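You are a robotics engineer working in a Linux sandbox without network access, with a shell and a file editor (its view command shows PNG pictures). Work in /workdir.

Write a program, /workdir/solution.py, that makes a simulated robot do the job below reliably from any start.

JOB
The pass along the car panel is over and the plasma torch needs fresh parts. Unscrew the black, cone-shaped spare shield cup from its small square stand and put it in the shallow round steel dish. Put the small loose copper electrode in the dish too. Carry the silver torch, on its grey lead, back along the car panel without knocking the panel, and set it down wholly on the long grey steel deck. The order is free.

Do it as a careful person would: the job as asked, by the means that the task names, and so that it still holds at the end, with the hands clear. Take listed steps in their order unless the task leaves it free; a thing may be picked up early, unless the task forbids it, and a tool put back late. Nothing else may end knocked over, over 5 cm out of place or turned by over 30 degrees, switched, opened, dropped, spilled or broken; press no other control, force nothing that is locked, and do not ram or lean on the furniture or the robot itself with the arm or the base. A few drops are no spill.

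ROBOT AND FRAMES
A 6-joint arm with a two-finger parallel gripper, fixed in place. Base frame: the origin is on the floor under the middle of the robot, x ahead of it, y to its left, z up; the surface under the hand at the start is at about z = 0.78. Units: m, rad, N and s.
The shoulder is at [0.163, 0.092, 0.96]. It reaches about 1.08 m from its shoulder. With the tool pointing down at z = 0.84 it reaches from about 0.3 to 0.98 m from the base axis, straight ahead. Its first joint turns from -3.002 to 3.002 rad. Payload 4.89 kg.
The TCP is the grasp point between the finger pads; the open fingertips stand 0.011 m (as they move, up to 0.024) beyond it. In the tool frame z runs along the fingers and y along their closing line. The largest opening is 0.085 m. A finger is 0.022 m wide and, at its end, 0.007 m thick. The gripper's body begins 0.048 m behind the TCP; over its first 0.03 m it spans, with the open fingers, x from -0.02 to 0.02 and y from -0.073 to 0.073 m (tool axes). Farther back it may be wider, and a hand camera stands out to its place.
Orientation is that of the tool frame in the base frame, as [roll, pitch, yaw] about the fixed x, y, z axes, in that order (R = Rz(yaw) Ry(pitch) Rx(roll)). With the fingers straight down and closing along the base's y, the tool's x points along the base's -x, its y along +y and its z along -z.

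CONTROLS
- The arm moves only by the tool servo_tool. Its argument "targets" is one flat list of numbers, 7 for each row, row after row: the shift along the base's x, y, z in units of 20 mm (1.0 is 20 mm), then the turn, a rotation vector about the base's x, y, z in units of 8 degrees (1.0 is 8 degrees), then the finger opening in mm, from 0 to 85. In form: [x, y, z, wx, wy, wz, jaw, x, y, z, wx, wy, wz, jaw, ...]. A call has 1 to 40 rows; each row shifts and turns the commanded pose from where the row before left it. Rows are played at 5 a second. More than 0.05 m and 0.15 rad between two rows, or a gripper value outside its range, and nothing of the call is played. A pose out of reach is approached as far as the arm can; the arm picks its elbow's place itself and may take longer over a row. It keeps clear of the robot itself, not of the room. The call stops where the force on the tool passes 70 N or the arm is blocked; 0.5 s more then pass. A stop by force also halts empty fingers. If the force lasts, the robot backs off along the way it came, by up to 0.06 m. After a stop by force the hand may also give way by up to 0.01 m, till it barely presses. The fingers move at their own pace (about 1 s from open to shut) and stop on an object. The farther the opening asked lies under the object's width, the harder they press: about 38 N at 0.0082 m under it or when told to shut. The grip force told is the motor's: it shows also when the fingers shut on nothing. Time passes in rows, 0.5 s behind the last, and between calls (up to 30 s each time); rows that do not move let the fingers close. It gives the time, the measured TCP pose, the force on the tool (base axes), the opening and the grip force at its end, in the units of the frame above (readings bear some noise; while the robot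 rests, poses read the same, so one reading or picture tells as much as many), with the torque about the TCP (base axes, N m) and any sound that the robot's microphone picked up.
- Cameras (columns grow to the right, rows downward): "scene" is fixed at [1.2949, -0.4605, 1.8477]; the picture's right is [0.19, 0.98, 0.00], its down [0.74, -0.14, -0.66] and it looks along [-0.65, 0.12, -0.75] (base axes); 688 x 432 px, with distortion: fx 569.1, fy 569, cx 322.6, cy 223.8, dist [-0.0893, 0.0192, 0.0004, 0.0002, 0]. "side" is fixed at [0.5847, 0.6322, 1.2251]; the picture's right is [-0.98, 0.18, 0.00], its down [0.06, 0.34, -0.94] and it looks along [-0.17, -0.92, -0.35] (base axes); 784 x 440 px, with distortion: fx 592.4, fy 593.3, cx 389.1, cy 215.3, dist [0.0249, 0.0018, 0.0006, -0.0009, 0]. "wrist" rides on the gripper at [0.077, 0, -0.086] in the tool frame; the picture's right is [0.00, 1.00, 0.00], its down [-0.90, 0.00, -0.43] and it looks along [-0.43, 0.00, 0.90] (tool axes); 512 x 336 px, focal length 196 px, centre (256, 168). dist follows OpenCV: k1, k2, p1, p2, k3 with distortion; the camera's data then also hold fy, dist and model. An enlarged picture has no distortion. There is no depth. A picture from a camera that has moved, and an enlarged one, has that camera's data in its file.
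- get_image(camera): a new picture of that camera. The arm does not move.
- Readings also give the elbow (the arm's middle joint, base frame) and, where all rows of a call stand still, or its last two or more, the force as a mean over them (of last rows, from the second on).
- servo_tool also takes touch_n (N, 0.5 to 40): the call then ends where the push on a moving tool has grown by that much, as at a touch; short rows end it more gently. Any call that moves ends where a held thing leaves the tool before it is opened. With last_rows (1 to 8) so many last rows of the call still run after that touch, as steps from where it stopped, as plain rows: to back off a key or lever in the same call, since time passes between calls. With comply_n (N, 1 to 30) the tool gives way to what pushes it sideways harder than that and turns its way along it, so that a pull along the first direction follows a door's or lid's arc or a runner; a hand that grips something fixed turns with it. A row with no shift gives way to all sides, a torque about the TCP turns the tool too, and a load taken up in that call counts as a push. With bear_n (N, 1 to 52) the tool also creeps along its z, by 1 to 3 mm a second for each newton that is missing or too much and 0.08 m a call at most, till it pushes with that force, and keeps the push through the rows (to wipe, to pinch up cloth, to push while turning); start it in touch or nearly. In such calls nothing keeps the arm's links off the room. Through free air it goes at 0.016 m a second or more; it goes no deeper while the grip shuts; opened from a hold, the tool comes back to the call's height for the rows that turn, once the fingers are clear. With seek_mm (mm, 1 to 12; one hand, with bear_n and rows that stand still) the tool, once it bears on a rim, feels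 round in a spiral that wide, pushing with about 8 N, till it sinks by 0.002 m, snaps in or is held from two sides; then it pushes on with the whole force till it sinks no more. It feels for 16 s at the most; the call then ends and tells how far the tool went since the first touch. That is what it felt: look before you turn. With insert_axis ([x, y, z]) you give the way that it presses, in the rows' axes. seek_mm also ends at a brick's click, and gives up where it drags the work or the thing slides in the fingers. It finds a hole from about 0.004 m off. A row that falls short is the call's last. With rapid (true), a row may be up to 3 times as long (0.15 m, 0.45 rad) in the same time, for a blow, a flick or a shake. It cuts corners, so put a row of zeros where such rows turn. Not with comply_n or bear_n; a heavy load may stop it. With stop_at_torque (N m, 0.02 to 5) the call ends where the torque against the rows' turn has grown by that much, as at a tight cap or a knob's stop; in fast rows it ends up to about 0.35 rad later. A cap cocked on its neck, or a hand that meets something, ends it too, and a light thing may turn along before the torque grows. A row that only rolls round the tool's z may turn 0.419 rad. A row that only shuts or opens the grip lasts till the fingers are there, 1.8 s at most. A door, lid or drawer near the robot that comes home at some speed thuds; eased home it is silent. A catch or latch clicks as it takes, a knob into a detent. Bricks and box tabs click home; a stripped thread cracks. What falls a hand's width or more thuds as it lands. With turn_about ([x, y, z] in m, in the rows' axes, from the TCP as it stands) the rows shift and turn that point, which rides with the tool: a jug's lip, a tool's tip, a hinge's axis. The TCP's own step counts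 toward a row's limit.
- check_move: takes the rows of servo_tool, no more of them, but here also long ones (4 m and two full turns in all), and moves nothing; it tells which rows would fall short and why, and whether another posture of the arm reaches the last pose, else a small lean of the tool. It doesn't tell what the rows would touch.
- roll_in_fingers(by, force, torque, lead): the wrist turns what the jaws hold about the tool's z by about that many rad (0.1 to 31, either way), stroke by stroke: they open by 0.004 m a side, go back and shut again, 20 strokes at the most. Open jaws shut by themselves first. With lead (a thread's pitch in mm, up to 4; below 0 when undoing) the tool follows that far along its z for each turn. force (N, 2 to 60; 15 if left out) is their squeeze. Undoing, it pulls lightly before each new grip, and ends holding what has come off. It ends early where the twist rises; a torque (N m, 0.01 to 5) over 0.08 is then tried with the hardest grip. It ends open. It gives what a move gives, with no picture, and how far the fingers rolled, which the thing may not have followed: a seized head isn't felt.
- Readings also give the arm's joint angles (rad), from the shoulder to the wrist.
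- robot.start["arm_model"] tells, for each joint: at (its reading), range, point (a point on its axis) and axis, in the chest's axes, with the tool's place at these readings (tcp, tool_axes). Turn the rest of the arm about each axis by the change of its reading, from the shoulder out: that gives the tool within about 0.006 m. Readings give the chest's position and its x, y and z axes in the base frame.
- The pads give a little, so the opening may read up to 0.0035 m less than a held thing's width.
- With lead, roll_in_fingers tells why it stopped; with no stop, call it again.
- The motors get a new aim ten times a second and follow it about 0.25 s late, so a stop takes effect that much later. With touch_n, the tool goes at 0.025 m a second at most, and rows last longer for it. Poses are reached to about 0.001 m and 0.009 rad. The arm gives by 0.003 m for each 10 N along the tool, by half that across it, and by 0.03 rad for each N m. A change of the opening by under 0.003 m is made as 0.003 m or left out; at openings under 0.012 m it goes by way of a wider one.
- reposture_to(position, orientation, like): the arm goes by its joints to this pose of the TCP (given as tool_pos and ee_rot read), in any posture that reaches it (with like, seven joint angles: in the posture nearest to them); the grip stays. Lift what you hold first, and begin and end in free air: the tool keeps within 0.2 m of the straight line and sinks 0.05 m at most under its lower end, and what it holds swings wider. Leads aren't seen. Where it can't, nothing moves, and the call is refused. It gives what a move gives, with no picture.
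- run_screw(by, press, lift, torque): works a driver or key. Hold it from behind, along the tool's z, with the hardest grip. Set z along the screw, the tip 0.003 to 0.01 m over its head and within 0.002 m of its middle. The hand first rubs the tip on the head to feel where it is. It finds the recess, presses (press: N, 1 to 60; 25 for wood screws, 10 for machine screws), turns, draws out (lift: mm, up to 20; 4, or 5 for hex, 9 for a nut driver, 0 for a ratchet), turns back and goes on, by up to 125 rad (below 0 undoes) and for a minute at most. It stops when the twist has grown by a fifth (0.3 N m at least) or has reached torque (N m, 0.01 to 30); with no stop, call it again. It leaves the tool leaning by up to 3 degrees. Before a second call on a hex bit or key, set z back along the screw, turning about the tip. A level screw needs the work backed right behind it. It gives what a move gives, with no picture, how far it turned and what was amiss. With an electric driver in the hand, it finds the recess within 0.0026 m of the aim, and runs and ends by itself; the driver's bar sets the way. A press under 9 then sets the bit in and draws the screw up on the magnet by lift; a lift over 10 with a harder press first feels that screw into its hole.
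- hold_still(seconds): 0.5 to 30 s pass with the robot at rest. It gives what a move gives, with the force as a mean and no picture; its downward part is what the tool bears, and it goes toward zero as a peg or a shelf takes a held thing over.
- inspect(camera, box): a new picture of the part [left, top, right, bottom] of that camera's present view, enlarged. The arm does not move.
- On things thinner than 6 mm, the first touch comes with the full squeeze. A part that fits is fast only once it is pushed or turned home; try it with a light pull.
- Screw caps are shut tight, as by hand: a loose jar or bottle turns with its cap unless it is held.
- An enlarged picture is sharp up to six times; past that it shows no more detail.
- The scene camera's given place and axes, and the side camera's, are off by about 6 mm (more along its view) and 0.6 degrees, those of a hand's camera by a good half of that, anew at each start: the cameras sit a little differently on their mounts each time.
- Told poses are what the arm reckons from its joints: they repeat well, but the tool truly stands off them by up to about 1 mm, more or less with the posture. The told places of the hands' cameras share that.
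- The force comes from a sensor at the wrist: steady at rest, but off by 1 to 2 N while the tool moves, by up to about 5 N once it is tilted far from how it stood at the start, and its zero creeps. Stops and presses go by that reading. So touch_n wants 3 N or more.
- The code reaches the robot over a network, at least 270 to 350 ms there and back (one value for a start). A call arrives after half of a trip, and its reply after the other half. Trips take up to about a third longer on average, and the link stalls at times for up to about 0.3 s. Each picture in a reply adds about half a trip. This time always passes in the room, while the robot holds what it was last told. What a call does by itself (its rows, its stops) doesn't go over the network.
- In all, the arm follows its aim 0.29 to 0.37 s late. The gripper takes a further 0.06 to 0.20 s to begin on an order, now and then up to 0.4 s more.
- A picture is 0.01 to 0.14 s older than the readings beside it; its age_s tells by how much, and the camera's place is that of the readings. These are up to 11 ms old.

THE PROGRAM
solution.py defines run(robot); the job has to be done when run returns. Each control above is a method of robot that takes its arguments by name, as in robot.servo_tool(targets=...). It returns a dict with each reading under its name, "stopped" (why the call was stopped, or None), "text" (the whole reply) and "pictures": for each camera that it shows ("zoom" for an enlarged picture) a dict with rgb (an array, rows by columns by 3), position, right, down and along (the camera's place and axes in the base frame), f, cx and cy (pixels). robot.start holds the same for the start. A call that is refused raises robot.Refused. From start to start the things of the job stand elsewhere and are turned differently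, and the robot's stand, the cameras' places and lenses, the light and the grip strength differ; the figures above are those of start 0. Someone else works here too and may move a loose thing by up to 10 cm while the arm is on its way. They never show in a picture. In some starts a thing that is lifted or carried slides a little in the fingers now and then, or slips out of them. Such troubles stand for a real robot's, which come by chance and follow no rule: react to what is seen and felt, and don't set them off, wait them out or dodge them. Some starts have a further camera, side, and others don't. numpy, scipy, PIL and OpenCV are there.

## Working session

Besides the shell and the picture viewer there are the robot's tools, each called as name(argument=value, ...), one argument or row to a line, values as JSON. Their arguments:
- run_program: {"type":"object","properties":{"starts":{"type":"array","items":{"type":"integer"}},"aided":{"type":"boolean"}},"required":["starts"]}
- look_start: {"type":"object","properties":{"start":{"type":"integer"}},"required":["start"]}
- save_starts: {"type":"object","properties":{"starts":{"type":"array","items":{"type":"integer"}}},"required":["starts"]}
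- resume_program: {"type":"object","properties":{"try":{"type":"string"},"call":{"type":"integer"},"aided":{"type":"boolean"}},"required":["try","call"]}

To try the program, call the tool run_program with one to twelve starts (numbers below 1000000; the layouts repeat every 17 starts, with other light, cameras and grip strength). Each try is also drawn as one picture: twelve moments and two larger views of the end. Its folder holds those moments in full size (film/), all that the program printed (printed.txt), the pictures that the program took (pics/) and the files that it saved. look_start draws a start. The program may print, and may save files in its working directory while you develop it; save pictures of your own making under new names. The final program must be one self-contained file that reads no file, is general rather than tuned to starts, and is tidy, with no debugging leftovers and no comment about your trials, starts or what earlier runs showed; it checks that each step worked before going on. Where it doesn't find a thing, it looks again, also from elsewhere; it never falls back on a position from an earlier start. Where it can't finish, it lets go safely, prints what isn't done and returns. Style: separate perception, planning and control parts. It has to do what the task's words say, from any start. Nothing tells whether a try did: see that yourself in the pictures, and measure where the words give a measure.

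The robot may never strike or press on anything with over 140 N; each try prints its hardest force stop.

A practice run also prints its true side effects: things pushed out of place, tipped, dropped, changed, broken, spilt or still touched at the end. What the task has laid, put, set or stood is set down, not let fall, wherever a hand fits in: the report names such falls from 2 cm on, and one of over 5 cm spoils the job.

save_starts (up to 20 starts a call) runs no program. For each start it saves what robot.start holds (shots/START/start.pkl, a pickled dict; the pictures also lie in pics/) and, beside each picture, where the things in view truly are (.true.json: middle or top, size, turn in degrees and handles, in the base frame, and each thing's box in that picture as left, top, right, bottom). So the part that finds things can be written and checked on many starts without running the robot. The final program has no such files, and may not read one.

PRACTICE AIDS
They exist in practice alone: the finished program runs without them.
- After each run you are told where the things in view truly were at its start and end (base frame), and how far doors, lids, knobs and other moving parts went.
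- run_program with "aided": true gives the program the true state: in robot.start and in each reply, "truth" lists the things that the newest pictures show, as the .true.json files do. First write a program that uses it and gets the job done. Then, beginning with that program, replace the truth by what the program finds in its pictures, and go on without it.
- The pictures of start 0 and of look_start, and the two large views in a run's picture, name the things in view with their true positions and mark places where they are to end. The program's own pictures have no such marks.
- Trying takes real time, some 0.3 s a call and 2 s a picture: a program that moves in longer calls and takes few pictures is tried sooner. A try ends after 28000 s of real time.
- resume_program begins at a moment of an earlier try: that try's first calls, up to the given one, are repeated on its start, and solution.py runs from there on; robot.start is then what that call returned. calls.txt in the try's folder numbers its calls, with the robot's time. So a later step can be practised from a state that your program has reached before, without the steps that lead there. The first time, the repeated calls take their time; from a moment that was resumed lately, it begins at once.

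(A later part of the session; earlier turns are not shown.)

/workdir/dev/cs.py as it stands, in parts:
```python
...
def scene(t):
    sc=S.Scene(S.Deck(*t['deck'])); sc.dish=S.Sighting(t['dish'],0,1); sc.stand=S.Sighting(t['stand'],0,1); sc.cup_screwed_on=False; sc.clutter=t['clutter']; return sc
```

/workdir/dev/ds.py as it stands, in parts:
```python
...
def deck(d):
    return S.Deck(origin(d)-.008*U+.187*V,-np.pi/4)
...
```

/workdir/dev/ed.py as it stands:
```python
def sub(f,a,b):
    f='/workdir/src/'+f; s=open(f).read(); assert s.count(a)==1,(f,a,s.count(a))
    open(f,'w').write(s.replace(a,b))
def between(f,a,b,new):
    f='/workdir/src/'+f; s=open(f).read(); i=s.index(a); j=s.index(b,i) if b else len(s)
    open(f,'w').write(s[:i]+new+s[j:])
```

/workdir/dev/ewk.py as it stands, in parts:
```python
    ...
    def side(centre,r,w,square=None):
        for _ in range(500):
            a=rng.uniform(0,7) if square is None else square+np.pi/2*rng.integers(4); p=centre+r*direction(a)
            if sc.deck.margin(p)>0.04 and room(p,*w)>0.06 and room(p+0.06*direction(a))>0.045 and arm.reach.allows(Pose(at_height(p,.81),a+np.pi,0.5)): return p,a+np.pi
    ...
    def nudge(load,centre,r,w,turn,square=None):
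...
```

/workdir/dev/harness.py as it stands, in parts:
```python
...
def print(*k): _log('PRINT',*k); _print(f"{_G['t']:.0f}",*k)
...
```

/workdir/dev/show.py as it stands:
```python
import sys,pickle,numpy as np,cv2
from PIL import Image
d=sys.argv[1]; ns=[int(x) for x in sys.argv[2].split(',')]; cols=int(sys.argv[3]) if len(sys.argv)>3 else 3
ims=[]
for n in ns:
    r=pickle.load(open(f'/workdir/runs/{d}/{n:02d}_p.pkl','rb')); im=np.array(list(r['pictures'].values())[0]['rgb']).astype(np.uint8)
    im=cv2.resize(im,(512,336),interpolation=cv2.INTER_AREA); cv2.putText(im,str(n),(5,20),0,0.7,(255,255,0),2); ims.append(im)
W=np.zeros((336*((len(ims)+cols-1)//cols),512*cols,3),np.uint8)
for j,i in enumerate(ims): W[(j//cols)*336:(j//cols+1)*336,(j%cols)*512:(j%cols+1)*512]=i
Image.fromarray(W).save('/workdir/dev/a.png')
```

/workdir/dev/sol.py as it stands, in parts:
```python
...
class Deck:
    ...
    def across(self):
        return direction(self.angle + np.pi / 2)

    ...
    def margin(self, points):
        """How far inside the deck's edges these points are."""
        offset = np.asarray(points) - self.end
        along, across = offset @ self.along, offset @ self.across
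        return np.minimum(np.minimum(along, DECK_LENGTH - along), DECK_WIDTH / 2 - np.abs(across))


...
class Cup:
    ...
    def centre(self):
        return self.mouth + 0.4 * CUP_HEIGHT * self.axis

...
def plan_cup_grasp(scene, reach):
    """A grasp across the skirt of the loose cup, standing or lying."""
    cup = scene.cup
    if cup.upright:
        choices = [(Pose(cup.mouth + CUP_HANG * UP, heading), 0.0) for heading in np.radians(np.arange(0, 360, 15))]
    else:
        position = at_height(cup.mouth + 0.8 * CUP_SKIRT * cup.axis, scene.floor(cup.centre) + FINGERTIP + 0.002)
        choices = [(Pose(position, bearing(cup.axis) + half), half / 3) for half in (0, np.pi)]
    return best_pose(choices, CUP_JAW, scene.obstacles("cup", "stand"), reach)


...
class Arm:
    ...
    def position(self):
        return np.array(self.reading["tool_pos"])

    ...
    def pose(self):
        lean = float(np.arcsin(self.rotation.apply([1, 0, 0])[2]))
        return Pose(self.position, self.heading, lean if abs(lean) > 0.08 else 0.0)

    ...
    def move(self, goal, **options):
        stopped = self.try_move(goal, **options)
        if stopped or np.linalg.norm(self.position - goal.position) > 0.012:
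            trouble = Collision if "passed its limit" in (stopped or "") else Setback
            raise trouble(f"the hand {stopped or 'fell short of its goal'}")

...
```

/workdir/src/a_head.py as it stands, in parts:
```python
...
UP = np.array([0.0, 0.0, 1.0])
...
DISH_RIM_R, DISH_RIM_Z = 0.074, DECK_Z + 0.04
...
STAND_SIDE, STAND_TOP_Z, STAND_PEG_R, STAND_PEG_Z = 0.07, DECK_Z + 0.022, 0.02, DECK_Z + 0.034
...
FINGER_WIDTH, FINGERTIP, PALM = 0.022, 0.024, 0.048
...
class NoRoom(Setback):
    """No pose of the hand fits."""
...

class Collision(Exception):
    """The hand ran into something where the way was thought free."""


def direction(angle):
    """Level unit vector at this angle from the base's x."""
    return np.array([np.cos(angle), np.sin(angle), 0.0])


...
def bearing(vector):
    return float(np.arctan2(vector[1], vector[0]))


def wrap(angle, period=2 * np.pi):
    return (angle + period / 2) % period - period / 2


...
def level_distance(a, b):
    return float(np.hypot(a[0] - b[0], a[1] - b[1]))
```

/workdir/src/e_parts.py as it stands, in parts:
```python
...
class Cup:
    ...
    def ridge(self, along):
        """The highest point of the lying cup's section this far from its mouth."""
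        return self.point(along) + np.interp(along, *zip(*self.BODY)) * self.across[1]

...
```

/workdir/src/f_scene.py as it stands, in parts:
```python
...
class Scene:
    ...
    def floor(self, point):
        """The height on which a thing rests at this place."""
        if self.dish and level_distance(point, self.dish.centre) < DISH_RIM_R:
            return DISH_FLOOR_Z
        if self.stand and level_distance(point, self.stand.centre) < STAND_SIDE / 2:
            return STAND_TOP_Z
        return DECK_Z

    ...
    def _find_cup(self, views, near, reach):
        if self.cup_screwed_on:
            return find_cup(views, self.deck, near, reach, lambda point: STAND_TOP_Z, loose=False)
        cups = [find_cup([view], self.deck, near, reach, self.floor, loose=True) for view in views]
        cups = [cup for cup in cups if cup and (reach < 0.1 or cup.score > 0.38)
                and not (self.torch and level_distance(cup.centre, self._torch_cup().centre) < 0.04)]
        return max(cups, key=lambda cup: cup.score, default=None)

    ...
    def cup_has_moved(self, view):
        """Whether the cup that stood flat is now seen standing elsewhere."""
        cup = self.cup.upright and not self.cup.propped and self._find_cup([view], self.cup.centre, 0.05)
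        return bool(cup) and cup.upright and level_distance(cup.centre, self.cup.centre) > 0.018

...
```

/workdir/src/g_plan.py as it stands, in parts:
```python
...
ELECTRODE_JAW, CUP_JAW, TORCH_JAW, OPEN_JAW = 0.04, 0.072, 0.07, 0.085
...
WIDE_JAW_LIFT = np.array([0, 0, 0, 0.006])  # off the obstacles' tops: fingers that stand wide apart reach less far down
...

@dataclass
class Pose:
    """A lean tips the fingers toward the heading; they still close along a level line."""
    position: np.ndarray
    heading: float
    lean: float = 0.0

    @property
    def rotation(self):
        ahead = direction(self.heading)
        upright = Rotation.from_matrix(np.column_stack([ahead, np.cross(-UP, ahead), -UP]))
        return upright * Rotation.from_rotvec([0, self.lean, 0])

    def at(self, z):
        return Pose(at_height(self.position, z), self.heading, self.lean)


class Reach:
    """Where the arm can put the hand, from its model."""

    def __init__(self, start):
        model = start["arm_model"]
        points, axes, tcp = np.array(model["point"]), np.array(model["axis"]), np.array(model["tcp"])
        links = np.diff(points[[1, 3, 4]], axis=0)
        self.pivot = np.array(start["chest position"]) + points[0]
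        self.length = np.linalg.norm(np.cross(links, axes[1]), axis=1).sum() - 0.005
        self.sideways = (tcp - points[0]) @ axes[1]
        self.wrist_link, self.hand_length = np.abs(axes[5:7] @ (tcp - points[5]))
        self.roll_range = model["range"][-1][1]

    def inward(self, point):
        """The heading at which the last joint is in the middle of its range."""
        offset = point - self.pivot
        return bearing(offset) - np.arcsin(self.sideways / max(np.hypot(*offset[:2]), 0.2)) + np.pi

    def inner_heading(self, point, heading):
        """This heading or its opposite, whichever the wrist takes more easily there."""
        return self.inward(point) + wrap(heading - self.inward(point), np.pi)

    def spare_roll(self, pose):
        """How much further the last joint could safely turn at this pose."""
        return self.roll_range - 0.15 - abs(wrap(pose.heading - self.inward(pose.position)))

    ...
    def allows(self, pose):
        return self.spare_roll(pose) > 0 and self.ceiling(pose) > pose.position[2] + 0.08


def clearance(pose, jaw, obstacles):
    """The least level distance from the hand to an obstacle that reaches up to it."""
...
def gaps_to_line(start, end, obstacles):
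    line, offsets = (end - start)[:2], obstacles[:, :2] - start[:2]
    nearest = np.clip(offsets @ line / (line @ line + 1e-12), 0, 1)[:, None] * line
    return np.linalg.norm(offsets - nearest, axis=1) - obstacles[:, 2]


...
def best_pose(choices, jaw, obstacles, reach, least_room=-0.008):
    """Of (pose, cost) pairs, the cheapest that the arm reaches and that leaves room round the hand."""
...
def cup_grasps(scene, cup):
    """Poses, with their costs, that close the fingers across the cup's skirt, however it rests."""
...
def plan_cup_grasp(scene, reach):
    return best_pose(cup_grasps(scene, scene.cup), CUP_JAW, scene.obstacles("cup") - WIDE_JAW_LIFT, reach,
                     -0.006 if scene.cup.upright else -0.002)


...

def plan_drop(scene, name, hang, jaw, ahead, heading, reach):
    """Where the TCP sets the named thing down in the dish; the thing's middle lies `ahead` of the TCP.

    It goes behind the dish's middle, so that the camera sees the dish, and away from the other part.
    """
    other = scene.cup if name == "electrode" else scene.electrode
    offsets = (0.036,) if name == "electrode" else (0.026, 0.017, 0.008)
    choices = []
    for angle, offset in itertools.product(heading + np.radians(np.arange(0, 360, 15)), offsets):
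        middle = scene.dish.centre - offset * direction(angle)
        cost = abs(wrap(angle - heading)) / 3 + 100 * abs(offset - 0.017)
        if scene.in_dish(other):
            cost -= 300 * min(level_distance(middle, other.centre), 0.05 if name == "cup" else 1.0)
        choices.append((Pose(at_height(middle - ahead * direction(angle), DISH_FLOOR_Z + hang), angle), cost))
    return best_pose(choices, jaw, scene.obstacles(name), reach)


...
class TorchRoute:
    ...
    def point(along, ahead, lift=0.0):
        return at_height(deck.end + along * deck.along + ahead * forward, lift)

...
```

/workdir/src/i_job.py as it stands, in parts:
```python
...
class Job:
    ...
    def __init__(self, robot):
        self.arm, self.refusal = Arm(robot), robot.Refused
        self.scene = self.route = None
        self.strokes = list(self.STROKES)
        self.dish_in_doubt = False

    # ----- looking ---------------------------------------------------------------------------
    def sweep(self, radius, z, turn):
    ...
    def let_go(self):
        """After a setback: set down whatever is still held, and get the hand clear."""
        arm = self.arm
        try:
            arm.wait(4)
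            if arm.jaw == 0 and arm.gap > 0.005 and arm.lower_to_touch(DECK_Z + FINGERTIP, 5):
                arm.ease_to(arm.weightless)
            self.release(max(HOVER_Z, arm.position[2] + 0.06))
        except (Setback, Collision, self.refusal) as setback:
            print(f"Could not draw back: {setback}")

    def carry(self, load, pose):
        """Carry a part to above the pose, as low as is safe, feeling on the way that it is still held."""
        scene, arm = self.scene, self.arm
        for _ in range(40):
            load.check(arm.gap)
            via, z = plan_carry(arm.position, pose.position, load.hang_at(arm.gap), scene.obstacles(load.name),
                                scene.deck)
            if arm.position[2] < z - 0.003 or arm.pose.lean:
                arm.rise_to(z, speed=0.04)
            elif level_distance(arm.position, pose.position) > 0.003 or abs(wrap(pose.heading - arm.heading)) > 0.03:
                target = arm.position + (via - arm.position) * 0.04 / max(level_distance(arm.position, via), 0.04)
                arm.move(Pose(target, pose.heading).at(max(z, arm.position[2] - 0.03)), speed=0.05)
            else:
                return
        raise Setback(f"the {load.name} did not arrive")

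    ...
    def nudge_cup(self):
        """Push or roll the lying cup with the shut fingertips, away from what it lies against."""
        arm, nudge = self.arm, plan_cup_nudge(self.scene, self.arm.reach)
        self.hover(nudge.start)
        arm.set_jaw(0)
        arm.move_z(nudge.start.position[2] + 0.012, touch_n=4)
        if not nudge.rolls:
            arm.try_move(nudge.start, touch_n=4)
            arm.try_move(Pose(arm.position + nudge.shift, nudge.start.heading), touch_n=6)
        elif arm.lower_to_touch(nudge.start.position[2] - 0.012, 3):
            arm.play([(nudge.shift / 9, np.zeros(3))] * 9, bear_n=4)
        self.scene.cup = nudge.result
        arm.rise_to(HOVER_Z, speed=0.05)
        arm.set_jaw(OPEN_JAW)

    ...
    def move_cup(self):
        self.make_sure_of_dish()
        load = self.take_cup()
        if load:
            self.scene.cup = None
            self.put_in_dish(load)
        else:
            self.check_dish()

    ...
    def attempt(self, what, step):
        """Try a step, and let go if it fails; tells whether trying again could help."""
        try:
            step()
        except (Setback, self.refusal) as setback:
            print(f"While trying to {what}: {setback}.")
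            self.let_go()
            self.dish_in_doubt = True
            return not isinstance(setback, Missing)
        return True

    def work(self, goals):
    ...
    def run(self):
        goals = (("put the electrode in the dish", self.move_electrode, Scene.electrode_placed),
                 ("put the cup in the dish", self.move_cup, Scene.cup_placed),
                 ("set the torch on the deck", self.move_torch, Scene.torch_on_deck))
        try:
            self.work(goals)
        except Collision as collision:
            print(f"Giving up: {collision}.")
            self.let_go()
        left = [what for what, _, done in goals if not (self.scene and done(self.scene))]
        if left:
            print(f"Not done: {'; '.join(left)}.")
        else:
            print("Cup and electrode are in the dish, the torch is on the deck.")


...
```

```bash
cd /workdir && awk '/DROPPED 2/{f=1} f' runs/032_start10/log.txt | grep -v '^  File\|^    \|find_\|flat_cup\|propped_cup\|pic ' | tail -48 | cut -c1-330; python3 dev/show.py 032_start10 28,29,38,39 2
```

```text
 338.1    . 1  (0.197,0.171,0.9196) h105 [-0.1, 0.2, 0.3] tz 0.02 gap 0.0851 0.0 
 340.9    . 3  (0.197,0.171,0.9198) h105 [-0.16, 0.18, 0.01] tz 0.02 gap 0.0 30.1 
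 344.3    . 3 {'touch_n': 4} (0.197,0.171,0.8620) h105 [0.1, -0.2, 0.5] tz 0.01 gap 0.0 30.0 
 345.8    . 1 {'touch_n': 4} (0.197,0.172,0.8489) h106 [0.0, 0.1, 0.4] tz 0.01 gap 0.0 30.0 
 348.1    . 2 {'touch_n': 6} (0.181,0.143,0.8509) h105 [0.8, 0.8, 4.5] tz 0.01 gap 0.0 29.8 
 350.5    . 7  (0.181,0.143,0.9185) h105 [0.1, -0.2, -0.5] tz -0.01 gap 0.0 30.0 
 353.3    . 3  (0.181,0.143,0.9185) h105 [0.14, -0.26, -0.51] tz -0.01 gap 0.0848 0.0 
 353.3 locate_cup
 356.5    . 11  (0.177,0.136,0.9183) h-178 [0.2, -0.1, 0.0] tz 0.0 gap 0.0848 0.1 
 363.0    . 25  (0.177,0.136,0.9184) h2 [-0.1, -0.2, -0.4] tz 0.01 gap 0.0848 0.0 
 369.6    . 3  (0.177,0.136,0.9184) h2 [-0.3, 0.01, -0.19] tz 0.01 gap 0.0848 0.0 
 371.0    . 2  (0.177,0.136,0.9479) h2 [0.0, -0.3, -0.8] tz -0.02 gap 0.0848 0.0 
 372.6    . 3  (0.177,0.137,0.9488) h2 [-0.01, -0.36, -0.76] tz -0.01 gap 0.0848 0.0 
 372.6 nudge_cup
 372.6   plan_cup_nudge cone 0.033 (0.196,0.168,0.8495) -> (0.180,0.139,0.7974) 0.0s
 376.4    . 14  (0.197,0.168,0.9487) h106 [-0.9, 0.0, 0.0] tz 0.02 gap 0.0848 0.0 
 377.7    . 2  (0.197,0.168,0.9196) h106 [-0.7, -0.3, -0.4] tz 0.01 gap 0.0848 0.0 
 380.5    . 3  (0.197,0.168,0.9197) h106 [-0.4, -0.15, -0.05] tz 0.01 gap 0.0 22.5 
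 383.9    . 3 {'touch_n': 4} (0.197,0.168,0.8615) h106 [0.0, 0.1, 0.4] tz 0.01 gap 0.0 22.8 
 385.3    . 1 {'touch_n': 4} (0.196,0.169,0.8498) h106 [-0.1, -0.4, 0.5] tz 0.02 gap 0.0 22.1 
 387.6    . 2 {'touch_n': 6} (0.180,0.140,0.8518) h106 [0.6, 1.5, 5.6] tz 0.01 gap 0.0 22.0 
 389.9    . 7  (0.180,0.139,0.9176) h106 [-0.4, 0.1, -0.6] tz -0.01 gap 0.0 23.0 
 392.7    . 3  (0.180,0.139,0.9174) h106 [-0.28, 0.1, -0.52] tz -0.01 gap 0.0851 0.1 
 392.7 locate_cup
 396.0    . 11  (0.176,0.133,0.9172) h-178 [0.3, 0.1, 0.0] tz 0.02 gap 0.0851 0.1 
 402.5    . 25  (0.176,0.133,0.9174) h2 [0.1, -0.5, -0.4] tz 0.01 gap 0.0851 0.0 
 413.4    . 25  (0.182,0.152,0.9175) h-177 [-0.2, -0.5, -0.3] tz 0.0 gap 0.0851 0.0 
 419.9    . 25  (0.182,0.152,0.9174) h3 [0.0, -0.2, -0.2] tz 0.01 gap 0.0851 0.0 
 426.0    . 3  (0.182,0.152,0.9174) h4 [-0.11, -0.32, -0.28] tz 0.01 gap 0.0851 0.0 
 427.4    . 2  (0.181,0.152,0.9478) h4 [-0.2, 0.1, -0.1] tz 0.0 gap 0.0851 0.1 
 428.9    . 3  (0.181,0.152,0.9477) h4 [-0.13, 0.1, -0.37] tz 0.0 gap 0.0851 0.0 
 428.9 nudge_cup
 428.9   plan_cup_nudge cone 0.033 (0.193,0.170,0.8495) -> (0.175,0.141,0.7974) 0.0s
 432.7    . 14  (0.193,0.170,0.9477) h102 [0.0, 0.0, 0.0] tz -0.02 gap 0.0851 0.0 
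 434.0    . 1  (0.194,0.170,0.9194) h102 [0.4, -0.4, 0.1] tz 0.01 gap 0.0851 0.1 
 436.6    . 3  (0.193,0.170,0.9199) h102 [-0.16, -0.24, 0.23] tz 0.0 gap 0.0 31.7 
 439.9    . 3 {'touch_n': 4} (0.194,0.170,0.8618) h102 [-0.6, 0.1, 0.1] tz 0.0 gap 0.0 31.9 
 441.4    . 1 {'touch_n': 4} (0.194,0.169,0.8494) h102 [0.2, -0.2, 0.3] tz -0.01 gap 0.0 32.0 
 443.7    . 2 {'touch_n': 6} (0.177,0.143,0.8511) h102 [2.2, 0.3, 4.8] tz 0.01 gap 0.0 31.8 
 445.0    . 7  (0.176,0.142,0.8544) h102 [0.2, -0.4, -0.2] tz -0.01 gap 0.0 0.1 ['stops so far: 1, the hardest at 70 N', 'stopped in row 3: the force on the tool passed its limit at 70 N (the readings are from after the stop); the commanded pose is now']
 445.0 Traceback (most recent call last):
<run_path>.NoRoom: the place is out of reach, or there is no room for the hand

During handling of the above exception, another exception occurred:

Traceback (most recent call last):
<run_path>.Collision: the hand stopped in row 3: the force on the tool passed its limit at 70 N (the readings are from after the stop); the commanded pose is now the measured one
```

View /workdir/dev/a.png

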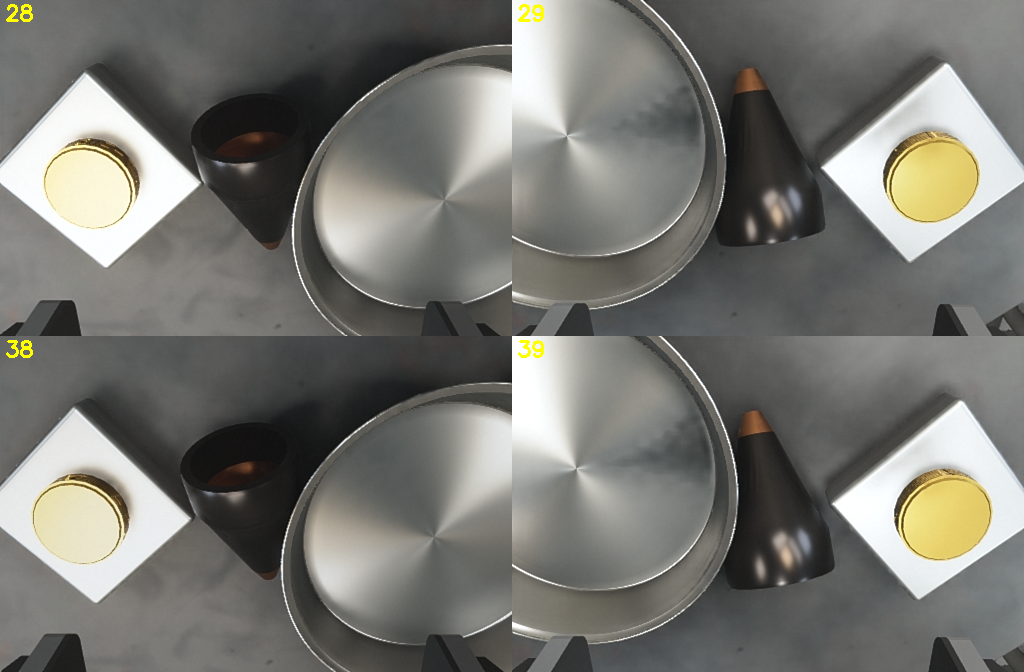

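```bash
cd /workdir && tail -5 runs/032_start10/calls.txt | cut -c1-400; ls runs/032_start10/film; python3 -c "
from PIL import Image
import glob
fs=sorted(glob.glob('runs/032_start10/film/*'))
for f in fs: print(f, Image.open(f).size)
"
```

```text
173 436.6 s servo_tool
174 439.9 s servo_tool
175 441.4 s servo_tool
176 443.7 s servo_tool
177 445.0 s servo_tool
00_0s.png
01_20s.png
02_54s.png
03_74s.png
04_107s.png
05_131s.png
06_175s.png
07_209s.png
08_260s.png
09_306s.png
10_384s.png
11_445s.png
runs/032_start10/film/00_0s.png (640, 400)
runs/032_start10/film/01_20s.png (640, 400)
runs/032_start10/film/02_54s.png (640, 400)
runs/032_start10/film/03_74s.png (640, 400)
runs/032_start10/film/04_107s.png (640, 400)
runs/032_start10/film/05_131s.png (640, 400)
runs/032_start10/film/06_175s.png (640, 400)
runs/032_start10/film/07_209s.png (640, 400)
runs/032_start10/film/08_260s.png (640, 400)
runs/032_start10/film/09_306s.png (640, 400)
runs/032_start10/film/10_384s.png (640, 400)
runs/032_start10/film/11_445s.png (640, 400)
```

View /workdir/runs/032_start10/film.png

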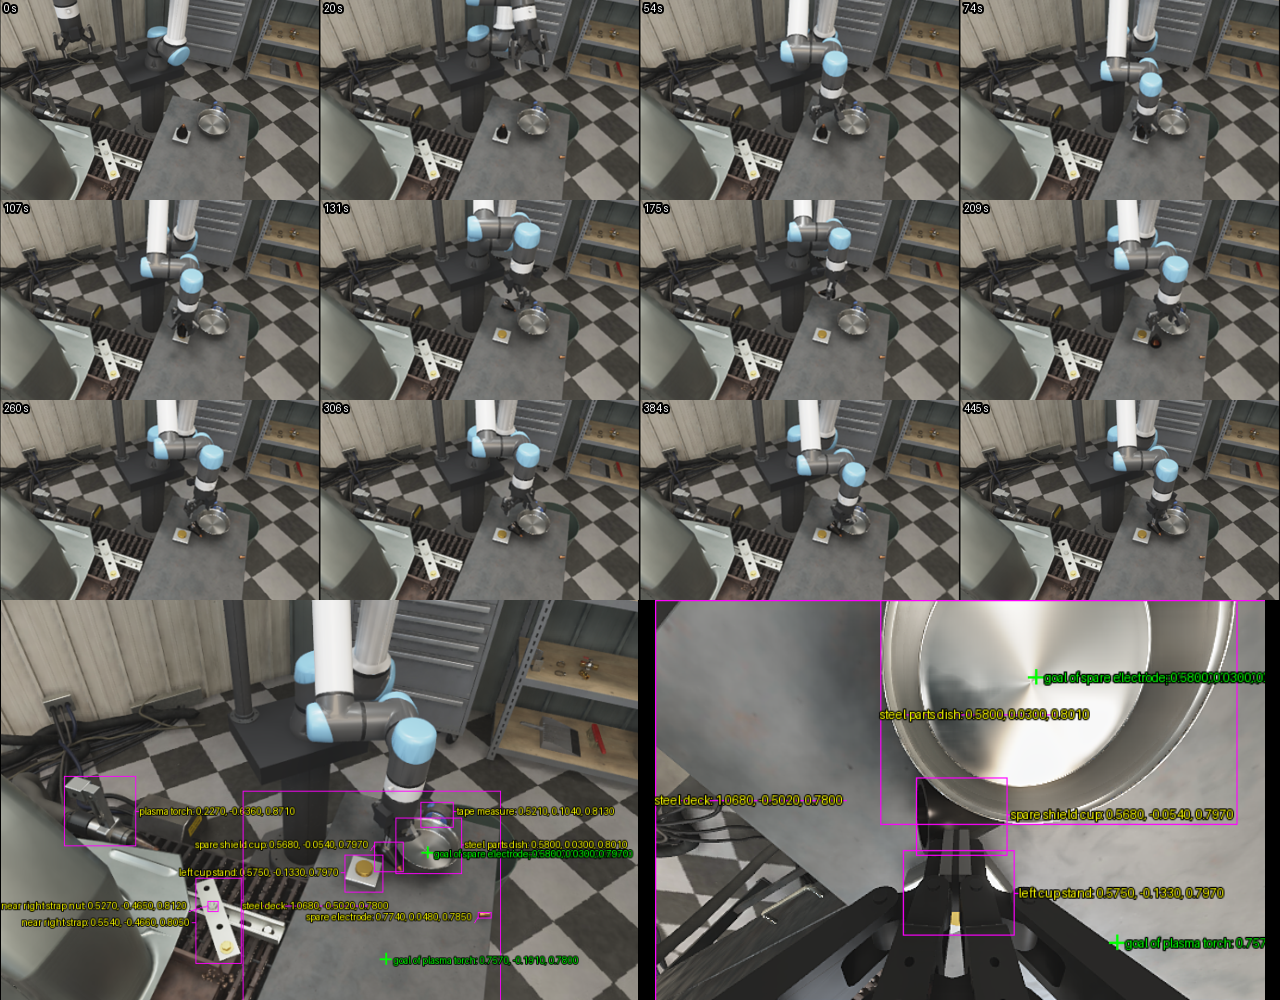

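```bash
cd /workdir && cat > /tmp/e1.py <<'EOF'
import sys; sys.path.insert(0,'dev')
from ed import sub, between
# collisions: a setback, and the end of the work the second time
sub('src/a_head.py','class Collision(Exception):','class Collision(Setback):')
sub('src/i_job.py','except (Setback, Collision, self.refusal) as setback:','except (Setback, self.refusal) as setback:')
sub('src/i_job.py','''        self.dish_in_doubt = False

    # ----- looking''','''        self.nudges_tried = []
        self.dish_in_doubt = False
        self.collisions = 0

    # ----- looking''')
sub('src/i_job.py','''        """Try a step, and let go if it fails; tells whether trying again could help."""
        try:
''','''        """Try a step, and let go if it fails; tells whether trying again could help. Two collisions end all work."""
        if self.collisions > 1:
            return False
        try:
''')
sub('src/i_job.py','''            self.dish_in_doubt = True
            return not''','''            self.dish_in_doubt = True
            self.collisions += isinstance(setback, Collision)
            return not''')
sub('src/i_job.py','''        try:
            self.work(goals)
        except Collision as collision:
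            print(f"Giving up: {collision}.")
            self.let_go()
''','''        self.work(goals)
''')
# carry first, turn over the goal
sub('src/i_job.py','''            elif level_distance(arm.position, pose.position) > 0.003 or abs(wrap(pose.heading - arm.heading)) > 0.03:
                target = arm.position + (via - arm.position) * 0.04 / max(level_distance(arm.position, via), 0.04)
                arm.move(Pose(target, pose.heading).at(max(z, arm.position[2] - 0.03)), speed=0.05)
''','''            elif level_distance(arm.position, pose.position) > 0.003:
                target = arm.position + (via - arm.position) * 0.04 / max(level_distance(arm.position, via), 0.04)
                arm.move(arm.reach.swung_to(arm.pose, target).at(max(z, arm.position[2] - 0.03)), speed=0.05)
            elif abs(wrap(pose.heading - arm.heading)) > 0.03:
                arm.move(pose.at(arm.position[2]))
''')
sub('src/i_job.py','''"""Carry a part to above the pose, as low as is safe, feeling on the way that it is still held."""''',
 '''"""Carry a part to above the pose, as low as is safe, and turn it there; feel all along that it is held."""''')
sub('src/g_plan.py','''    def spare_roll(self, pose):''','''    def swung_to(self, pose, point):
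        """The upright pose at the point that leaves the last joint as it is at the given pose."""
        return Pose(point, pose.heading + self.inward(point) - self.inward(pose.position))

    def spare_roll(self, pose):''')
# the check between the fingers is for the cup on its stand
sub('src/f_scene.py','''        """Whether the cup that stood flat is now seen standing elsewhere."""
        cup = self.cup.upright and not self.cup.propped and self._find_cup([view], self.cup.centre, 0.05)
        return bool(cup) and cup.upright and level_distance(cup.centre, self.cup.centre) > 0.018''',
'''        """Whether the cup, still on its stand, is now seen elsewhere."""
        cup = self.cup_screwed_on and self._find_cup([view], self.cup.centre, 0.05)
        return bool(cup) and level_distance(cup.centre, self.cup.centre) > 0.018''')
sub('src/g_plan.py','''    return best_pose(cup_grasps(scene, scene.cup), CUP_JAW, scene.obstacles("cup") - WIDE_JAW_LIFT, reach,
                     -0.006 if scene.cup.upright else -0.002)''',
'''    cup = scene.cup
    obstacles = scene.obstacles("cup", "stand") if scene.floor(cup.centre) == STAND_TOP_Z else scene.obstacles("cup")
    return best_pose(cup_grasps(scene, cup), CUP_JAW, obstacles - WIDE_JAW_LIFT, reach,
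                     -0.006 if cup.upright else -0.002)''')
between('src/g_plan.py','@dataclass\nclass Nudge:','def plan_drop(','''@dataclass
class Nudge:
    """The shut fingertips start here and shift; they push the cup or roll it by its top, to about `result`."""
    kind: str
    start: Pose
    shift: np.ndarray
    result: Cup


def cup_nudges(cup, reach):
    """Pushes along the lying cup's axis, on the lip of its mouth or on its cone, and rolls to either side."""
    forward = direction(bearing(cup.axis))
    heading = reach.inner_heading(cup.centre, bearing(cup.across[0]))
    for kind, touch, way in (("lip", cup.ridge(0.0) - 0.008 * UP, forward), ("cone", cup.ridge(0.04), -forward)):
        for length in (0.03, 0.05, 0.07):
            yield Nudge(kind, Pose(touch - 0.02 * way + FINGERTIP * UP, heading), (length + 0.013) * way,
                        Cup(cup.mouth + length * way, cup.axis))
    for sign in (1, -1):
        way, axis = sign * cup.across[0], Rotation.from_rotvec(-0.25 * sign * UP).apply(cup.axis)
        yield Nudge("roll", Pose(cup.ridge(0.017) - 0.007 * way + FINGERTIP * UP, heading), 0.036 * way,
                    Cup(cup.mouth + 0.021 * way, axis))


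def plan_cup_nudge(scene, reach, tried):
    """The nudge that best makes room for a grasp, shoves the neighbours least, and is not of a kind much tried."""
    cup, obstacles = scene.cup, scene.obstacles("cup")
    solids = np.vstack([scene.obstacles("cup", "dish"), (*scene.dish.centre[:2], DISH_RIM_R - 0.003, DISH_RIM_Z)])

    def shove(result, along, radius):
        now, on_way = (gaps_to_line(cup.point(along), end.point(along), solids) - radius for end in (cup, result))
        return (np.minimum(now, 0) - np.minimum(on_way, 0)).max()

    def cost(nudge):
        result = nudge.result
        room = max(clearance(pose, CUP_JAW, obstacles - WIDE_JAW_LIFT) for pose, _ in cup_grasps(scene, result))
        return (2 * max(shove(result, *ring) for ring in Cup.BODY) - min(room, 0.008) + 0.01 * tried.count(nudge.kind)
                + 0.05 * np.linalg.norm(nudge.shift) + 0.5 * max(0.0, 0.05 - scene.deck.margin(result.centre)))

    def feasible(nudge):
        poses = [Pose(nudge.start.position + share * nudge.shift, nudge.start.heading) for share in (0, 0.3, 0.6, 1)]
        return all(reach.allows(pose) and clearance(pose, 0.0, obstacles) > 0 for pose in poses)

    nudges = list(filter(feasible, cup_nudges(cup, reach)))
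    if not nudges:
        raise NoRoom("there is no room to get at the cup")
    return min(nudges, key=cost)


''')
sub('src/i_job.py','''plan_cup_nudge(self.scene, self.arm.reach)
''','''plan_cup_nudge(self.scene, self.arm.reach, self.nudges_tried)
        self.nudges_tried.append(nudge.kind)
''')
sub('src/i_job.py','if not nudge.rolls:','if nudge.kind != "roll":')
sub('src/i_job.py','''        if load:
            self.scene.cup = None
''','''        if load:
            self.scene.cup, self.nudges_tried = None, []
''')
EOF
cat dev/ed.py; python3 /tmp/e1.py && grep -n "rolls\|Nudge\|Collision" dev/*.py | grep -v "sol.py\|pure_" | head -20; grep -n "def plan_drop" src/g_plan.py
```

```text
def sub(f,a,b):
    f='/workdir/src/'+f; s=open(f).read(); assert s.count(a)==1,(f,a,s.count(a))
    open(f,'w').write(s.replace(a,b))
def between(f,a,b,new):
    f='/workdir/src/'+f; s=open(f).read(); i=s.index(a); j=s.index(b,i) if b else len(s)
    open(f,'w').write(s[:i]+new+s[j:])
215:def plan_drop(scene, name, hang, jaw, ahead, heading, reach):Traceback (most recent call last):
  File "/tmp/e1.py", line 4, in <module>
    sub('src/a_head.py','class Collision(Exception):','class Collision(Setback):')
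    ~~~^^^^^^^^^^^^^^^^^^^^^^^^^^^^^^^^^^^^^^^^^^^^^^^^^^^^^^^^^^^^^^^^^^^^^^^^^^^
  File "/workdir/dev/ed.py", line 2, in sub
    f='/workdir/src/'+f; s=open(f).read(); assert s.count(a)==1,(f,a,s.count(a))
                           ~~~~^^^
FileNotFoundError: [Errno 2] No such file or directory: '/workdir/src/src/a_head.py'
```

```bash
cd /workdir && cat dev/mk.sh; cat dev/cdrop.py
```

```text
#!/bin/bash
cd /workdir; cat src/[a-z]_*.py > solution.py; for f in "$@"; do cat dev/$f.py >> solution.py; done; python3 -c "import solution" && rm -rf __pycache__; wc -l solution.py


for _n,_k in dict(flat_cup='cup',propped_cup='cup').items(): globals()[_n]=_wrap(globals()[_n],_k)
def _cdrop(robot):
    job=Job(robot); arm=job.arm; job.survey(); sc=job.scene
    rng=np.random.default_rng(int(abs(robot.start['pictures']['wrist']['rgb'].sum()))%100000)
    load=job.take_cup(); sc.cup=None
    def T(n): t=_T[n]; return _uv(t['centre'])+f" y{t['yaw']} t{t['tilt']}"
    def state(): return 'cup',T('spare shield cup'),'dish',T('steel parts dish'),'stand',T('left cup stand')
    _log('START',*state())
    for k in range(5):
        way=bearing(sc.dish.centre-sc.stand.centre)
        if rng.random()<0.6: p=sc.stand.centre+rng.uniform(0.012,0.055)*direction(way+rng.uniform(-.5,.5))
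        else: p=sc.dish.centre-rng.uniform(0.062,0.1)*direction(way+rng.uniform(-.4,.4))
        h=arm.reach.inward(p)+rng.uniform(-2.4,2.4)
        z=0
        try:
            load.swing*=rng.random()<0.3
            job.carry(load,Pose(p-load.ahead*direction(h),h)); z=arm.position[2]
            arm.set_jaw(arm.gap+0.008); arm.wait(8)
        except Setback as e: print('placing',e)
        job.let_go(); job.dish_in_doubt=True; arm.rise_to(1.0); arm.look(); _log('DROPPED',k,'from',f'{z:.3f}','up' if load.taper else 'lying',*state())
        load=None
        for i in range(4):
            try:
                job.make_sure_of_dish(); load=job.take_cup()
                if load is None:
                    _log('RESULT in dish',i,*state()); g=plan_cup_grasp(sc,arm.reach); job.hover(g); load=job.grip_cup(g)
                else: _log('RESULT ok',i,'propped' if sc.cup.propped else 'flat',*state())
                break
            except Setback as e:
                print(k,e); job.let_go(); job.dish_in_doubt=True
                if sc.cup_placed(): return
        if load is None: _log('RESULT FAIL',*state()); return
        sc.cup=None
    job.attempt('put',lambda:job.put_in_dish(load)); arm.rise_to(1.1); arm.look(); _log('END',*state())
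_run=_cdrop
```

```bash
cd /workdir && sed -i "s#'src/#'#g" /tmp/e1.py && python3 /tmp/e1.py && grep -n "rolls\|Nudge\|nudge" dev/harness.py | cut -c1-260; dev/mk.sh harness cdrop
```

```text
41:    if isinstance(x,Nudge): return f'{"roll" if x.rolls else "lip" if x.shift@x.result.axis>0 else "cone"} {np.linalg.norm(x.shift):.3f} '+_uv(x.start.position)+' -> '+_uv(x.result.point(0.0375))
51:for _n,_k in dict(find_dish='dish',find_stand='stand',find_cup='cup',find_electrode='electrode',find_torch='torch',find_block='torch',find_deck=None,fit_deck_edges=None,find_clutter=None,plan_electrode_grasp=None,plan_cup_grasp=None,plan_cup_nudge=None,plan
57:for _n in ('survey','search','check_dish','let_go','put_in_dish','move_electrode','locate_cup','grip_cup','nudge_cup','comes_off','move_cup','move_torch','check_torch','grip_torch','set_torch_down'):
1823 solution.py
```

```bash
cd /workdir && python3 - <<'EOF'
s=open('dev/harness.py').read()
s=s.replace('''{"roll" if x.rolls else "lip" if x.shift@x.result.axis>0 else "cone"}''','{x.kind}')
open('dev/harness.py','w').write(s)
s=open('dev/cdrop.py').read()
s=s.replace("        sc.cup=None\n    job.attempt","        sc.cup=None; job.nudges_tried=[]\n    job.attempt")
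open('dev/cdrop.py','w').write(s)
EOF
dev/mk.sh harness cdrop
```

```text
1823 solution.py
```

run_program(
  starts=[1,9,10,13,2,5,7,11,16,25],
  aided=true,
)

```text
start 1: the program ran to its end; ended at 714 s after 293 calls; force stops 0; side effects: none; picture: runs/033_start1/film.png
truly, at the start (base frame, m): left cup stand middle [0.668, -0.039, 0.797], turned 135.0 degrees; spare shield cup middle [0.668, -0.039, 0.84], turned 135.0 degrees; steel parts dish middle [0.766, 0.053, 0.801], turned -49.0 degrees; spare electrode middle [0.83, -0.194, 0.785], turned -134.0 degrees; plasma torch middle [0.262, -0.6, 0.871], turned 133.0 degrees; steel deck top [1.103, -0.467, 0.78], turned 135.0 degrees; tape measure middle [0.615, 0.198, 0.813], turned -145.0 degrees
truly, at the end (base frame, m): left cup stand middle [0.668, -0.04, 0.797], turned 135.0 degrees; spare shield cup middle [0.801, 0.047, 0.811], turned -24.0 degrees; steel parts dish middle [0.795, 0.055, 0.801], turned -75.0 degrees; spare electrode middle [0.83, -0.194, 0.785], turned -134.0 degrees; plasma torch middle [0.262, -0.6, 0.871], turned 133.0 degrees; steel deck top [1.103, -0.467, 0.78], turned 135.0 degrees; tape measure middle [0.615, 0.198, 0.813], turned -145.0 degrees
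truly, parts that move: near right strap turns from 0 (shut) to 50 (open) degrees: -0 at the start, -0 to -0 on the way, -0 at the end
395 2 the hand stopped in row 2: the force on the tool changed by as much as was asked; the commanded pose now lies on the row's line, as far along as the tool got
451 2 the hand stopped in row 2: the force on the tool changed by as much as was asked; the commanded pose now lies on the row's line, as far along as the tool got
497 placing the hand stopped in row 5: the held thing left the tool; the commanded pose is now the measured one

start 9: the program ran to its end; ended at 630 s after 250 calls; force stops 0; side effects: none; picture: runs/033_start9/film.png
truly, at the start (base frame, m): left cup stand middle [0.681, -0.144, 0.797], turned 135.0 degrees; spare shield cup middle [0.681, -0.144, 0.84], turned 135.0 degrees; steel parts dish middle [0.688, 0.019, 0.801], turned 135.0 degrees; spare electrode middle [0.879, 0.029, 0.785], turned -160.0 degrees; plasma torch middle [0.298, -0.565, 0.871], turned 133.0 degrees; steel deck top [1.138, -0.431, 0.78], turned 135.0 degrees; shield cup middle [0.379, -0.488, 0.809], turned 133.0 degrees
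truly, at the end (base frame, m): left cup stand middle [0.682, -0.149, 0.797], turned 132.0 degrees; spare shield cup middle [0.679, 0.012, 0.811], turned 162.0 degrees; steel parts dish middle [0.683, 0.026, 0.801], turned 126.0 degrees; spare electrode middle [0.879, 0.029, 0.785], turned -160.0 degrees; plasma torch middle [0.298, -0.565, 0.871], turned 133.0 degrees; steel deck top [1.138, -0.431, 0.78], turned 135.0 degrees; tape measure middle [0.627, 0.097, 0.813], turned -142.0 degrees
truly, parts that move: near right strap turns from 0 (shut) to 50 (open) degrees: -0 at the start, -0 to -0 on the way, -0 at the end

start 10: the program ran to its end; ended at 565 s after 232 calls; force stops 0; side effects: none; picture: runs/033_start10/film.png
truly, at the start (base frame, m): left cup stand middle [0.574, -0.133, 0.797], turned 135.0 degrees; spare shield cup middle [0.574, -0.133, 0.84], turned 135.0 degrees; steel parts dish middle [0.581, 0.03, 0.801], turned 135.0 degrees; spare electrode middle [0.774, 0.048, 0.785], turned 163.0 degrees; plasma torch middle [0.227, -0.636, 0.871], turned 133.0 degrees; steel deck top [1.068, -0.502, 0.78], turned 135.0 degrees; shield cup middle [0.309, -0.558, 0.809], turned 133.0 degrees; near right strap nut middle [0.527, -0.465, 0.812], turned 135.0 degrees; near right strap middle [0.554, -0.466, 0.805], turned to -0.0 degrees (shut 0.0, open 50.0)
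truly, at the end (base frame, m): left cup stand middle [0.575, -0.132, 0.797], turned 135.0 degrees; spare shield cup middle [0.591, 0.026, 0.811], turned 121.0 degrees; steel parts dish middle [0.581, 0.03, 0.801], turned 135.0 degrees; spare electrode middle [0.78, 0.053, 0.785], turned -168.0 degrees; plasma torch middle [0.227, -0.636, 0.871], turned 133.0 degrees; steel deck top [1.068, -0.502, 0.78], turned 135.0 degrees; tape measure middle [0.521, 0.104, 0.813], turned -145.0 degrees
truly, parts that move: near right strap turns from 0 (shut) to 50 (open) degrees: -0 at the start, -0 to -0 on the way, -0 at the end

start 13: the program ran to its end; ended at 444 s after 206 calls; force stops 0; side effects: cup peg/cap on the floor; picture: runs/033_start13/film.png
truly, at the start (base frame, m): left cup stand middle [0.58, -0.184, 0.797], turned 135.0 degrees; spare shield cup middle [0.58, -0.184, 0.84], turned 135.0 degrees; steel parts dish middle [0.641, -0.02, 0.801], turned 51.0 degrees; spare electrode middle [0.82, -0.109, 0.785], turned 119.0 degrees; plasma torch middle [0.227, -0.636, 0.871], turned 133.0 degrees; steel deck top [1.068, -0.502, 0.78], turned 135.0 degrees; tape measure middle [0.527, 0.053, 0.813], turned -145.0 degrees
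truly, at the end (base frame, m): left cup stand middle [0.58, -0.185, 0.797], turned 136.0 degrees; spare shield cup middle [-0.038, -0.593, 0.017], turned -25.0 degrees; steel parts dish middle [0.641, -0.02, 0.801], turned 51.0 degrees; spare electrode middle [0.82, -0.109, 0.785], turned 119.0 degrees; plasma torch middle [0.227, -0.636, 0.871], turned 133.0 degrees; tape measure middle [0.527, 0.053, 0.813], turned -145.0 degrees
truly, parts that move: near right strap turns from 0 (shut) to 50 (open) degrees: -0 at the start, -0 to -0 on the way, -0 at the end
196 0 the cup is not seen on the deck
275 0 the cup is not seen on the deck
355 0 the cup is not seen on the deck
432 0 the cup is not seen on the deck

start 2: the program ran to its end; ended at 471 s after 204 calls; force stops 0; side effects: none; picture: runs/033_start2/film.png
truly, at the start (base frame, m): left cup stand middle [0.608, -0.212, 0.797], turned 135.0 degrees; spare shield cup middle [0.608, -0.212, 0.84], turned 135.0 degrees; steel parts dish middle [0.74, -0.008, 0.801], turned 44.0 degrees; spare electrode middle [0.841, -0.084, 0.785], turned -169.0 degrees; plasma torch middle [0.227, -0.636, 0.871], turned 133.0 degrees; steel deck top [1.068, -0.502, 0.78], turned 135.0 degrees; shield cup middle [0.309, -0.558, 0.809], turned 133.0 degrees; near right strap nut middle [0.527, -0.465, 0.812], turned 135.0 degrees; near right strap middle [0.554, -0.466, 0.805], turned to -0.0 degrees (shut 0.0, open 50.0)
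truly, at the end (base frame, m): left cup stand middle [0.608, -0.212, 0.797], turned 136.0 degrees; spare shield cup middle [0.694, 0.046, 0.811], turned 37.0 degrees; steel parts dish middle [0.692, 0.045, 0.801], turned 45.0 degrees; spare electrode middle [0.841, -0.084, 0.785], turned -169.0 degrees; plasma torch middle [0.227, -0.636, 0.871], turned 133.0 degrees; steel deck top [1.068, -0.502, 0.78], turned 135.0 degrees; tape measure middle [0.555, 0.025, 0.813], turned -145.0 degrees
truly, parts that move: near right strap turns from 0 (shut) to 50 (open) degrees: -0 at the start, -0 to -0 on the way, -0 at the end

start 5: the program ran to its end; ended at 431 s after 182 calls; force stops 0; side effects: none; picture: runs/033_start5/film.png
truly, at the start (base frame, m): left cup stand middle [0.671, -0.204, 0.797], turned 135.0 degrees; spare shield cup middle [0.671, -0.204, 0.84], turned 135.0 degrees; steel parts dish middle [0.678, -0.042, 0.801], turned 135.0 degrees; spare electrode middle [0.918, -0.239, 0.785], turned 179.0 degrees; plasma torch middle [0.298, -0.636, 0.871], turned 133.0 degrees; steel deck top [1.138, -0.502, 0.78], turned 135.0 degrees; tape measure middle [0.618, 0.033, 0.813], turned -145.0 degrees
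truly, at the end (base frame, m): left cup stand middle [0.671, -0.205, 0.797], turned 136.0 degrees; spare shield cup middle [0.714, -0.042, 0.811], turned 50.0 degrees; steel parts dish middle [0.707, -0.034, 0.801], turned 135.0 degrees; spare electrode middle [0.918, -0.239, 0.785], turned 179.0 degrees; plasma torch middle [0.298, -0.636, 0.871], turned 133.0 degrees; steel deck top [1.138, -0.502, 0.78], turned 135.0 degrees; tape measure middle [0.618, 0.033, 0.813], turned -145.0 degrees
truly, parts that move: near right strap turns from 0 (shut) to 50 (open) degrees: -0 at the start, -0 to -0 on the way, -0 at the end
234 placing the hand stopped in row 6: the held thing left the tool; the commanded pose is now the measured one

start 7: the program ran to its end; ended at 574 s after 231 calls; force stops 0; side effects: cup peg/cap was dropped, not set down; spare shield cup was let fall 7 cm into its place; picture: runs/033_start7/film.png
truly, at the start (base frame, m): left cup stand middle [0.528, -0.18, 0.797], turned 135.0 degrees; spare shield cup middle [0.528, -0.18, 0.84], turned 135.0 degrees; steel parts dish middle [0.702, 0.053, 0.801], turned 33.0 degrees; spare electrode middle [0.608, -0.149, 0.785], turned 49.0 degrees; plasma torch middle [0.227, -0.636, 0.871], turned 133.0 degrees; tape measure middle [0.474, 0.057, 0.813], turned -145.0 degrees
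truly, at the end (base frame, m): left cup stand middle [0.528, -0.178, 0.797], turned 136.0 degrees; spare shield cup middle [0.55, 0.019, 0.797], turned -58.0 degrees; steel parts dish middle [0.704, 0.054, 0.801], turned 34.0 degrees; spare electrode middle [0.628, -0.158, 0.785], turned 9.0 degrees; plasma torch middle [0.227, -0.636, 0.871], turned 133.0 degrees; tape measure middle [0.474, 0.057, 0.813], turned -145.0 degrees
truly, parts that move: near right strap turns from 0 (shut) to 50 (open) degrees: -0 at the start, -0 to -0 on the way, -0 at the end
266 placing the hand stopped in row 1: the held thing left the tool; the commanded pose is now the measured one
563 While trying to put: the hand stopped in row 1: the held thing left the tool; the commanded pose is now the measured one.

start 11: the program ran to its end; ended at 509 s after 233 calls; force stops 0; side effects: cup peg/cap on the floor; picture: runs/033_start11/film.png
truly, at the start (base frame, m): left cup stand middle [0.747, -0.03, 0.797], turned 135.0 degrees; spare shield cup middle [0.747, -0.03, 0.84], turned 135.0 degrees; steel parts dish middle [0.754, 0.132, 0.801], turned 135.0 degrees; spare electrode middle [0.873, -0.203, 0.785], turned -98.0 degrees; plasma torch middle [0.333, -0.6, 0.871], turned 133.0 degrees; steel deck top [1.174, -0.467, 0.78], turned 135.0 degrees; tape measure middle [0.694, 0.207, 0.813], turned -145.0 degrees
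truly, at the end (base frame, m): left cup stand middle [0.747, -0.031, 0.797], turned 135.0 degrees; spare shield cup middle [0.56, 0.1, 0.017], turned -126.0 degrees; steel parts dish middle [0.755, 0.133, 0.801], turned 135.0 degrees; spare electrode middle [0.873, -0.203, 0.785], turned -98.0 degrees; plasma torch middle [0.333, -0.6, 0.871], turned 133.0 degrees; steel deck top [1.174, -0.467, 0.78], turned 135.0 degrees; tape measure middle [0.694, 0.207, 0.813], turned -145.0 degrees
truly, parts that move: near right strap turns from 0 (shut) to 50 (open) degrees: -0 at the start, -0 to -0 on the way, -0 at the end
266 1 the cup is not seen on the deck
344 1 the cup is not seen on the deck
420 1 the cup is not seen on the deck
496 1 the cup is not seen on the deck

start 16: the program ran to its end; ended at 518 s after 219 calls; force stops 0; side effects: none; picture: runs/033_start16/film.png
truly, at the start (base frame, m): left cup stand middle [0.648, -0.129, 0.797], turned 135.0 degrees; spare shield cup middle [0.648, -0.129, 0.84], turned 135.0 degrees; steel parts dish middle [0.73, 0.071, 0.801], turned -124.0 degrees; spare electrode middle [0.608, 0.02, 0.785], turned 82.0 degrees; plasma torch middle [0.298, -0.636, 0.871], turned 133.0 degrees; steel deck top [1.138, -0.502, 0.78], turned 135.0 degrees
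truly, at the end (base frame, m): left cup stand middle [0.649, -0.129, 0.797], turned 136.0 degrees; spare shield cup middle [0.717, -0.056, 0.817], turned -138.0 degrees; steel parts dish middle [0.73, 0.072, 0.801], turned -124.0 degrees; spare electrode middle [0.589, 0.023, 0.785], turned 82.0 degrees; plasma torch middle [0.298, -0.636, 0.871], turned 133.0 degrees; steel deck top [1.138, -0.502, 0.78], turned 135.0 degrees; tape measure middle [0.595, 0.108, 0.813], turned -145.0 degrees
truly, parts that move: near right strap turns from 0 (shut) to 50 (open) degrees: -0 at the start, -0 to -0 on the way, -0 at the end
367 placing the hand stopped in row 7: the held thing left the tool; the commanded pose is now the measured one
506 While trying to put: the hand stopped in row 5: the held thing left the tool; the commanded pose is now the measured one.

start 25: the program ran to its end; ended at 484 s after 200 calls; force stops 0; side effects: none; picture: runs/033_start25/film.png
truly, at the start (base frame, m): left cup stand middle [0.617, -0.221, 0.797], turned 135.0 degrees; spare shield cup middle [0.617, -0.221, 0.84], turned 135.0 degrees; steel parts dish middle [0.624, -0.058, 0.801], turned 135.0 degrees; spare electrode middle [0.808, -0.137, 0.785], turned 95.0 degrees; plasma torch middle [0.227, -0.636, 0.871], turned 133.0 degrees; steel deck top [1.068, -0.502, 0.78], turned 135.0 degrees; tape measure middle [0.563, 0.016, 0.813], turned -145.0 degrees
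truly, at the end (base frame, m): left cup stand middle [0.616, -0.22, 0.797], turned 136.0 degrees; spare shield cup middle [0.622, -0.055, 0.811], turned -111.0 degrees; steel parts dish middle [0.619, -0.049, 0.801], turned 138.0 degrees; spare electrode middle [0.813, -0.132, 0.785], turned 76.0 degrees; plasma torch middle [0.227, -0.636, 0.871], turned 133.0 degrees; steel deck top [1.068, -0.502, 0.78], turned 135.0 degrees; tape measure middle [0.561, 0.02, 0.813], turned -145.0 degrees
truly, parts that move: near right strap turns from 0 (shut) to 50 (open) degrees: -0 at the start, -0 to -0 on the way, -0 at the end; near left strap turns from 0 (shut) to 50 (open) degrees: 0 at the start, 0 to 0 on the way, 0 at the end
```

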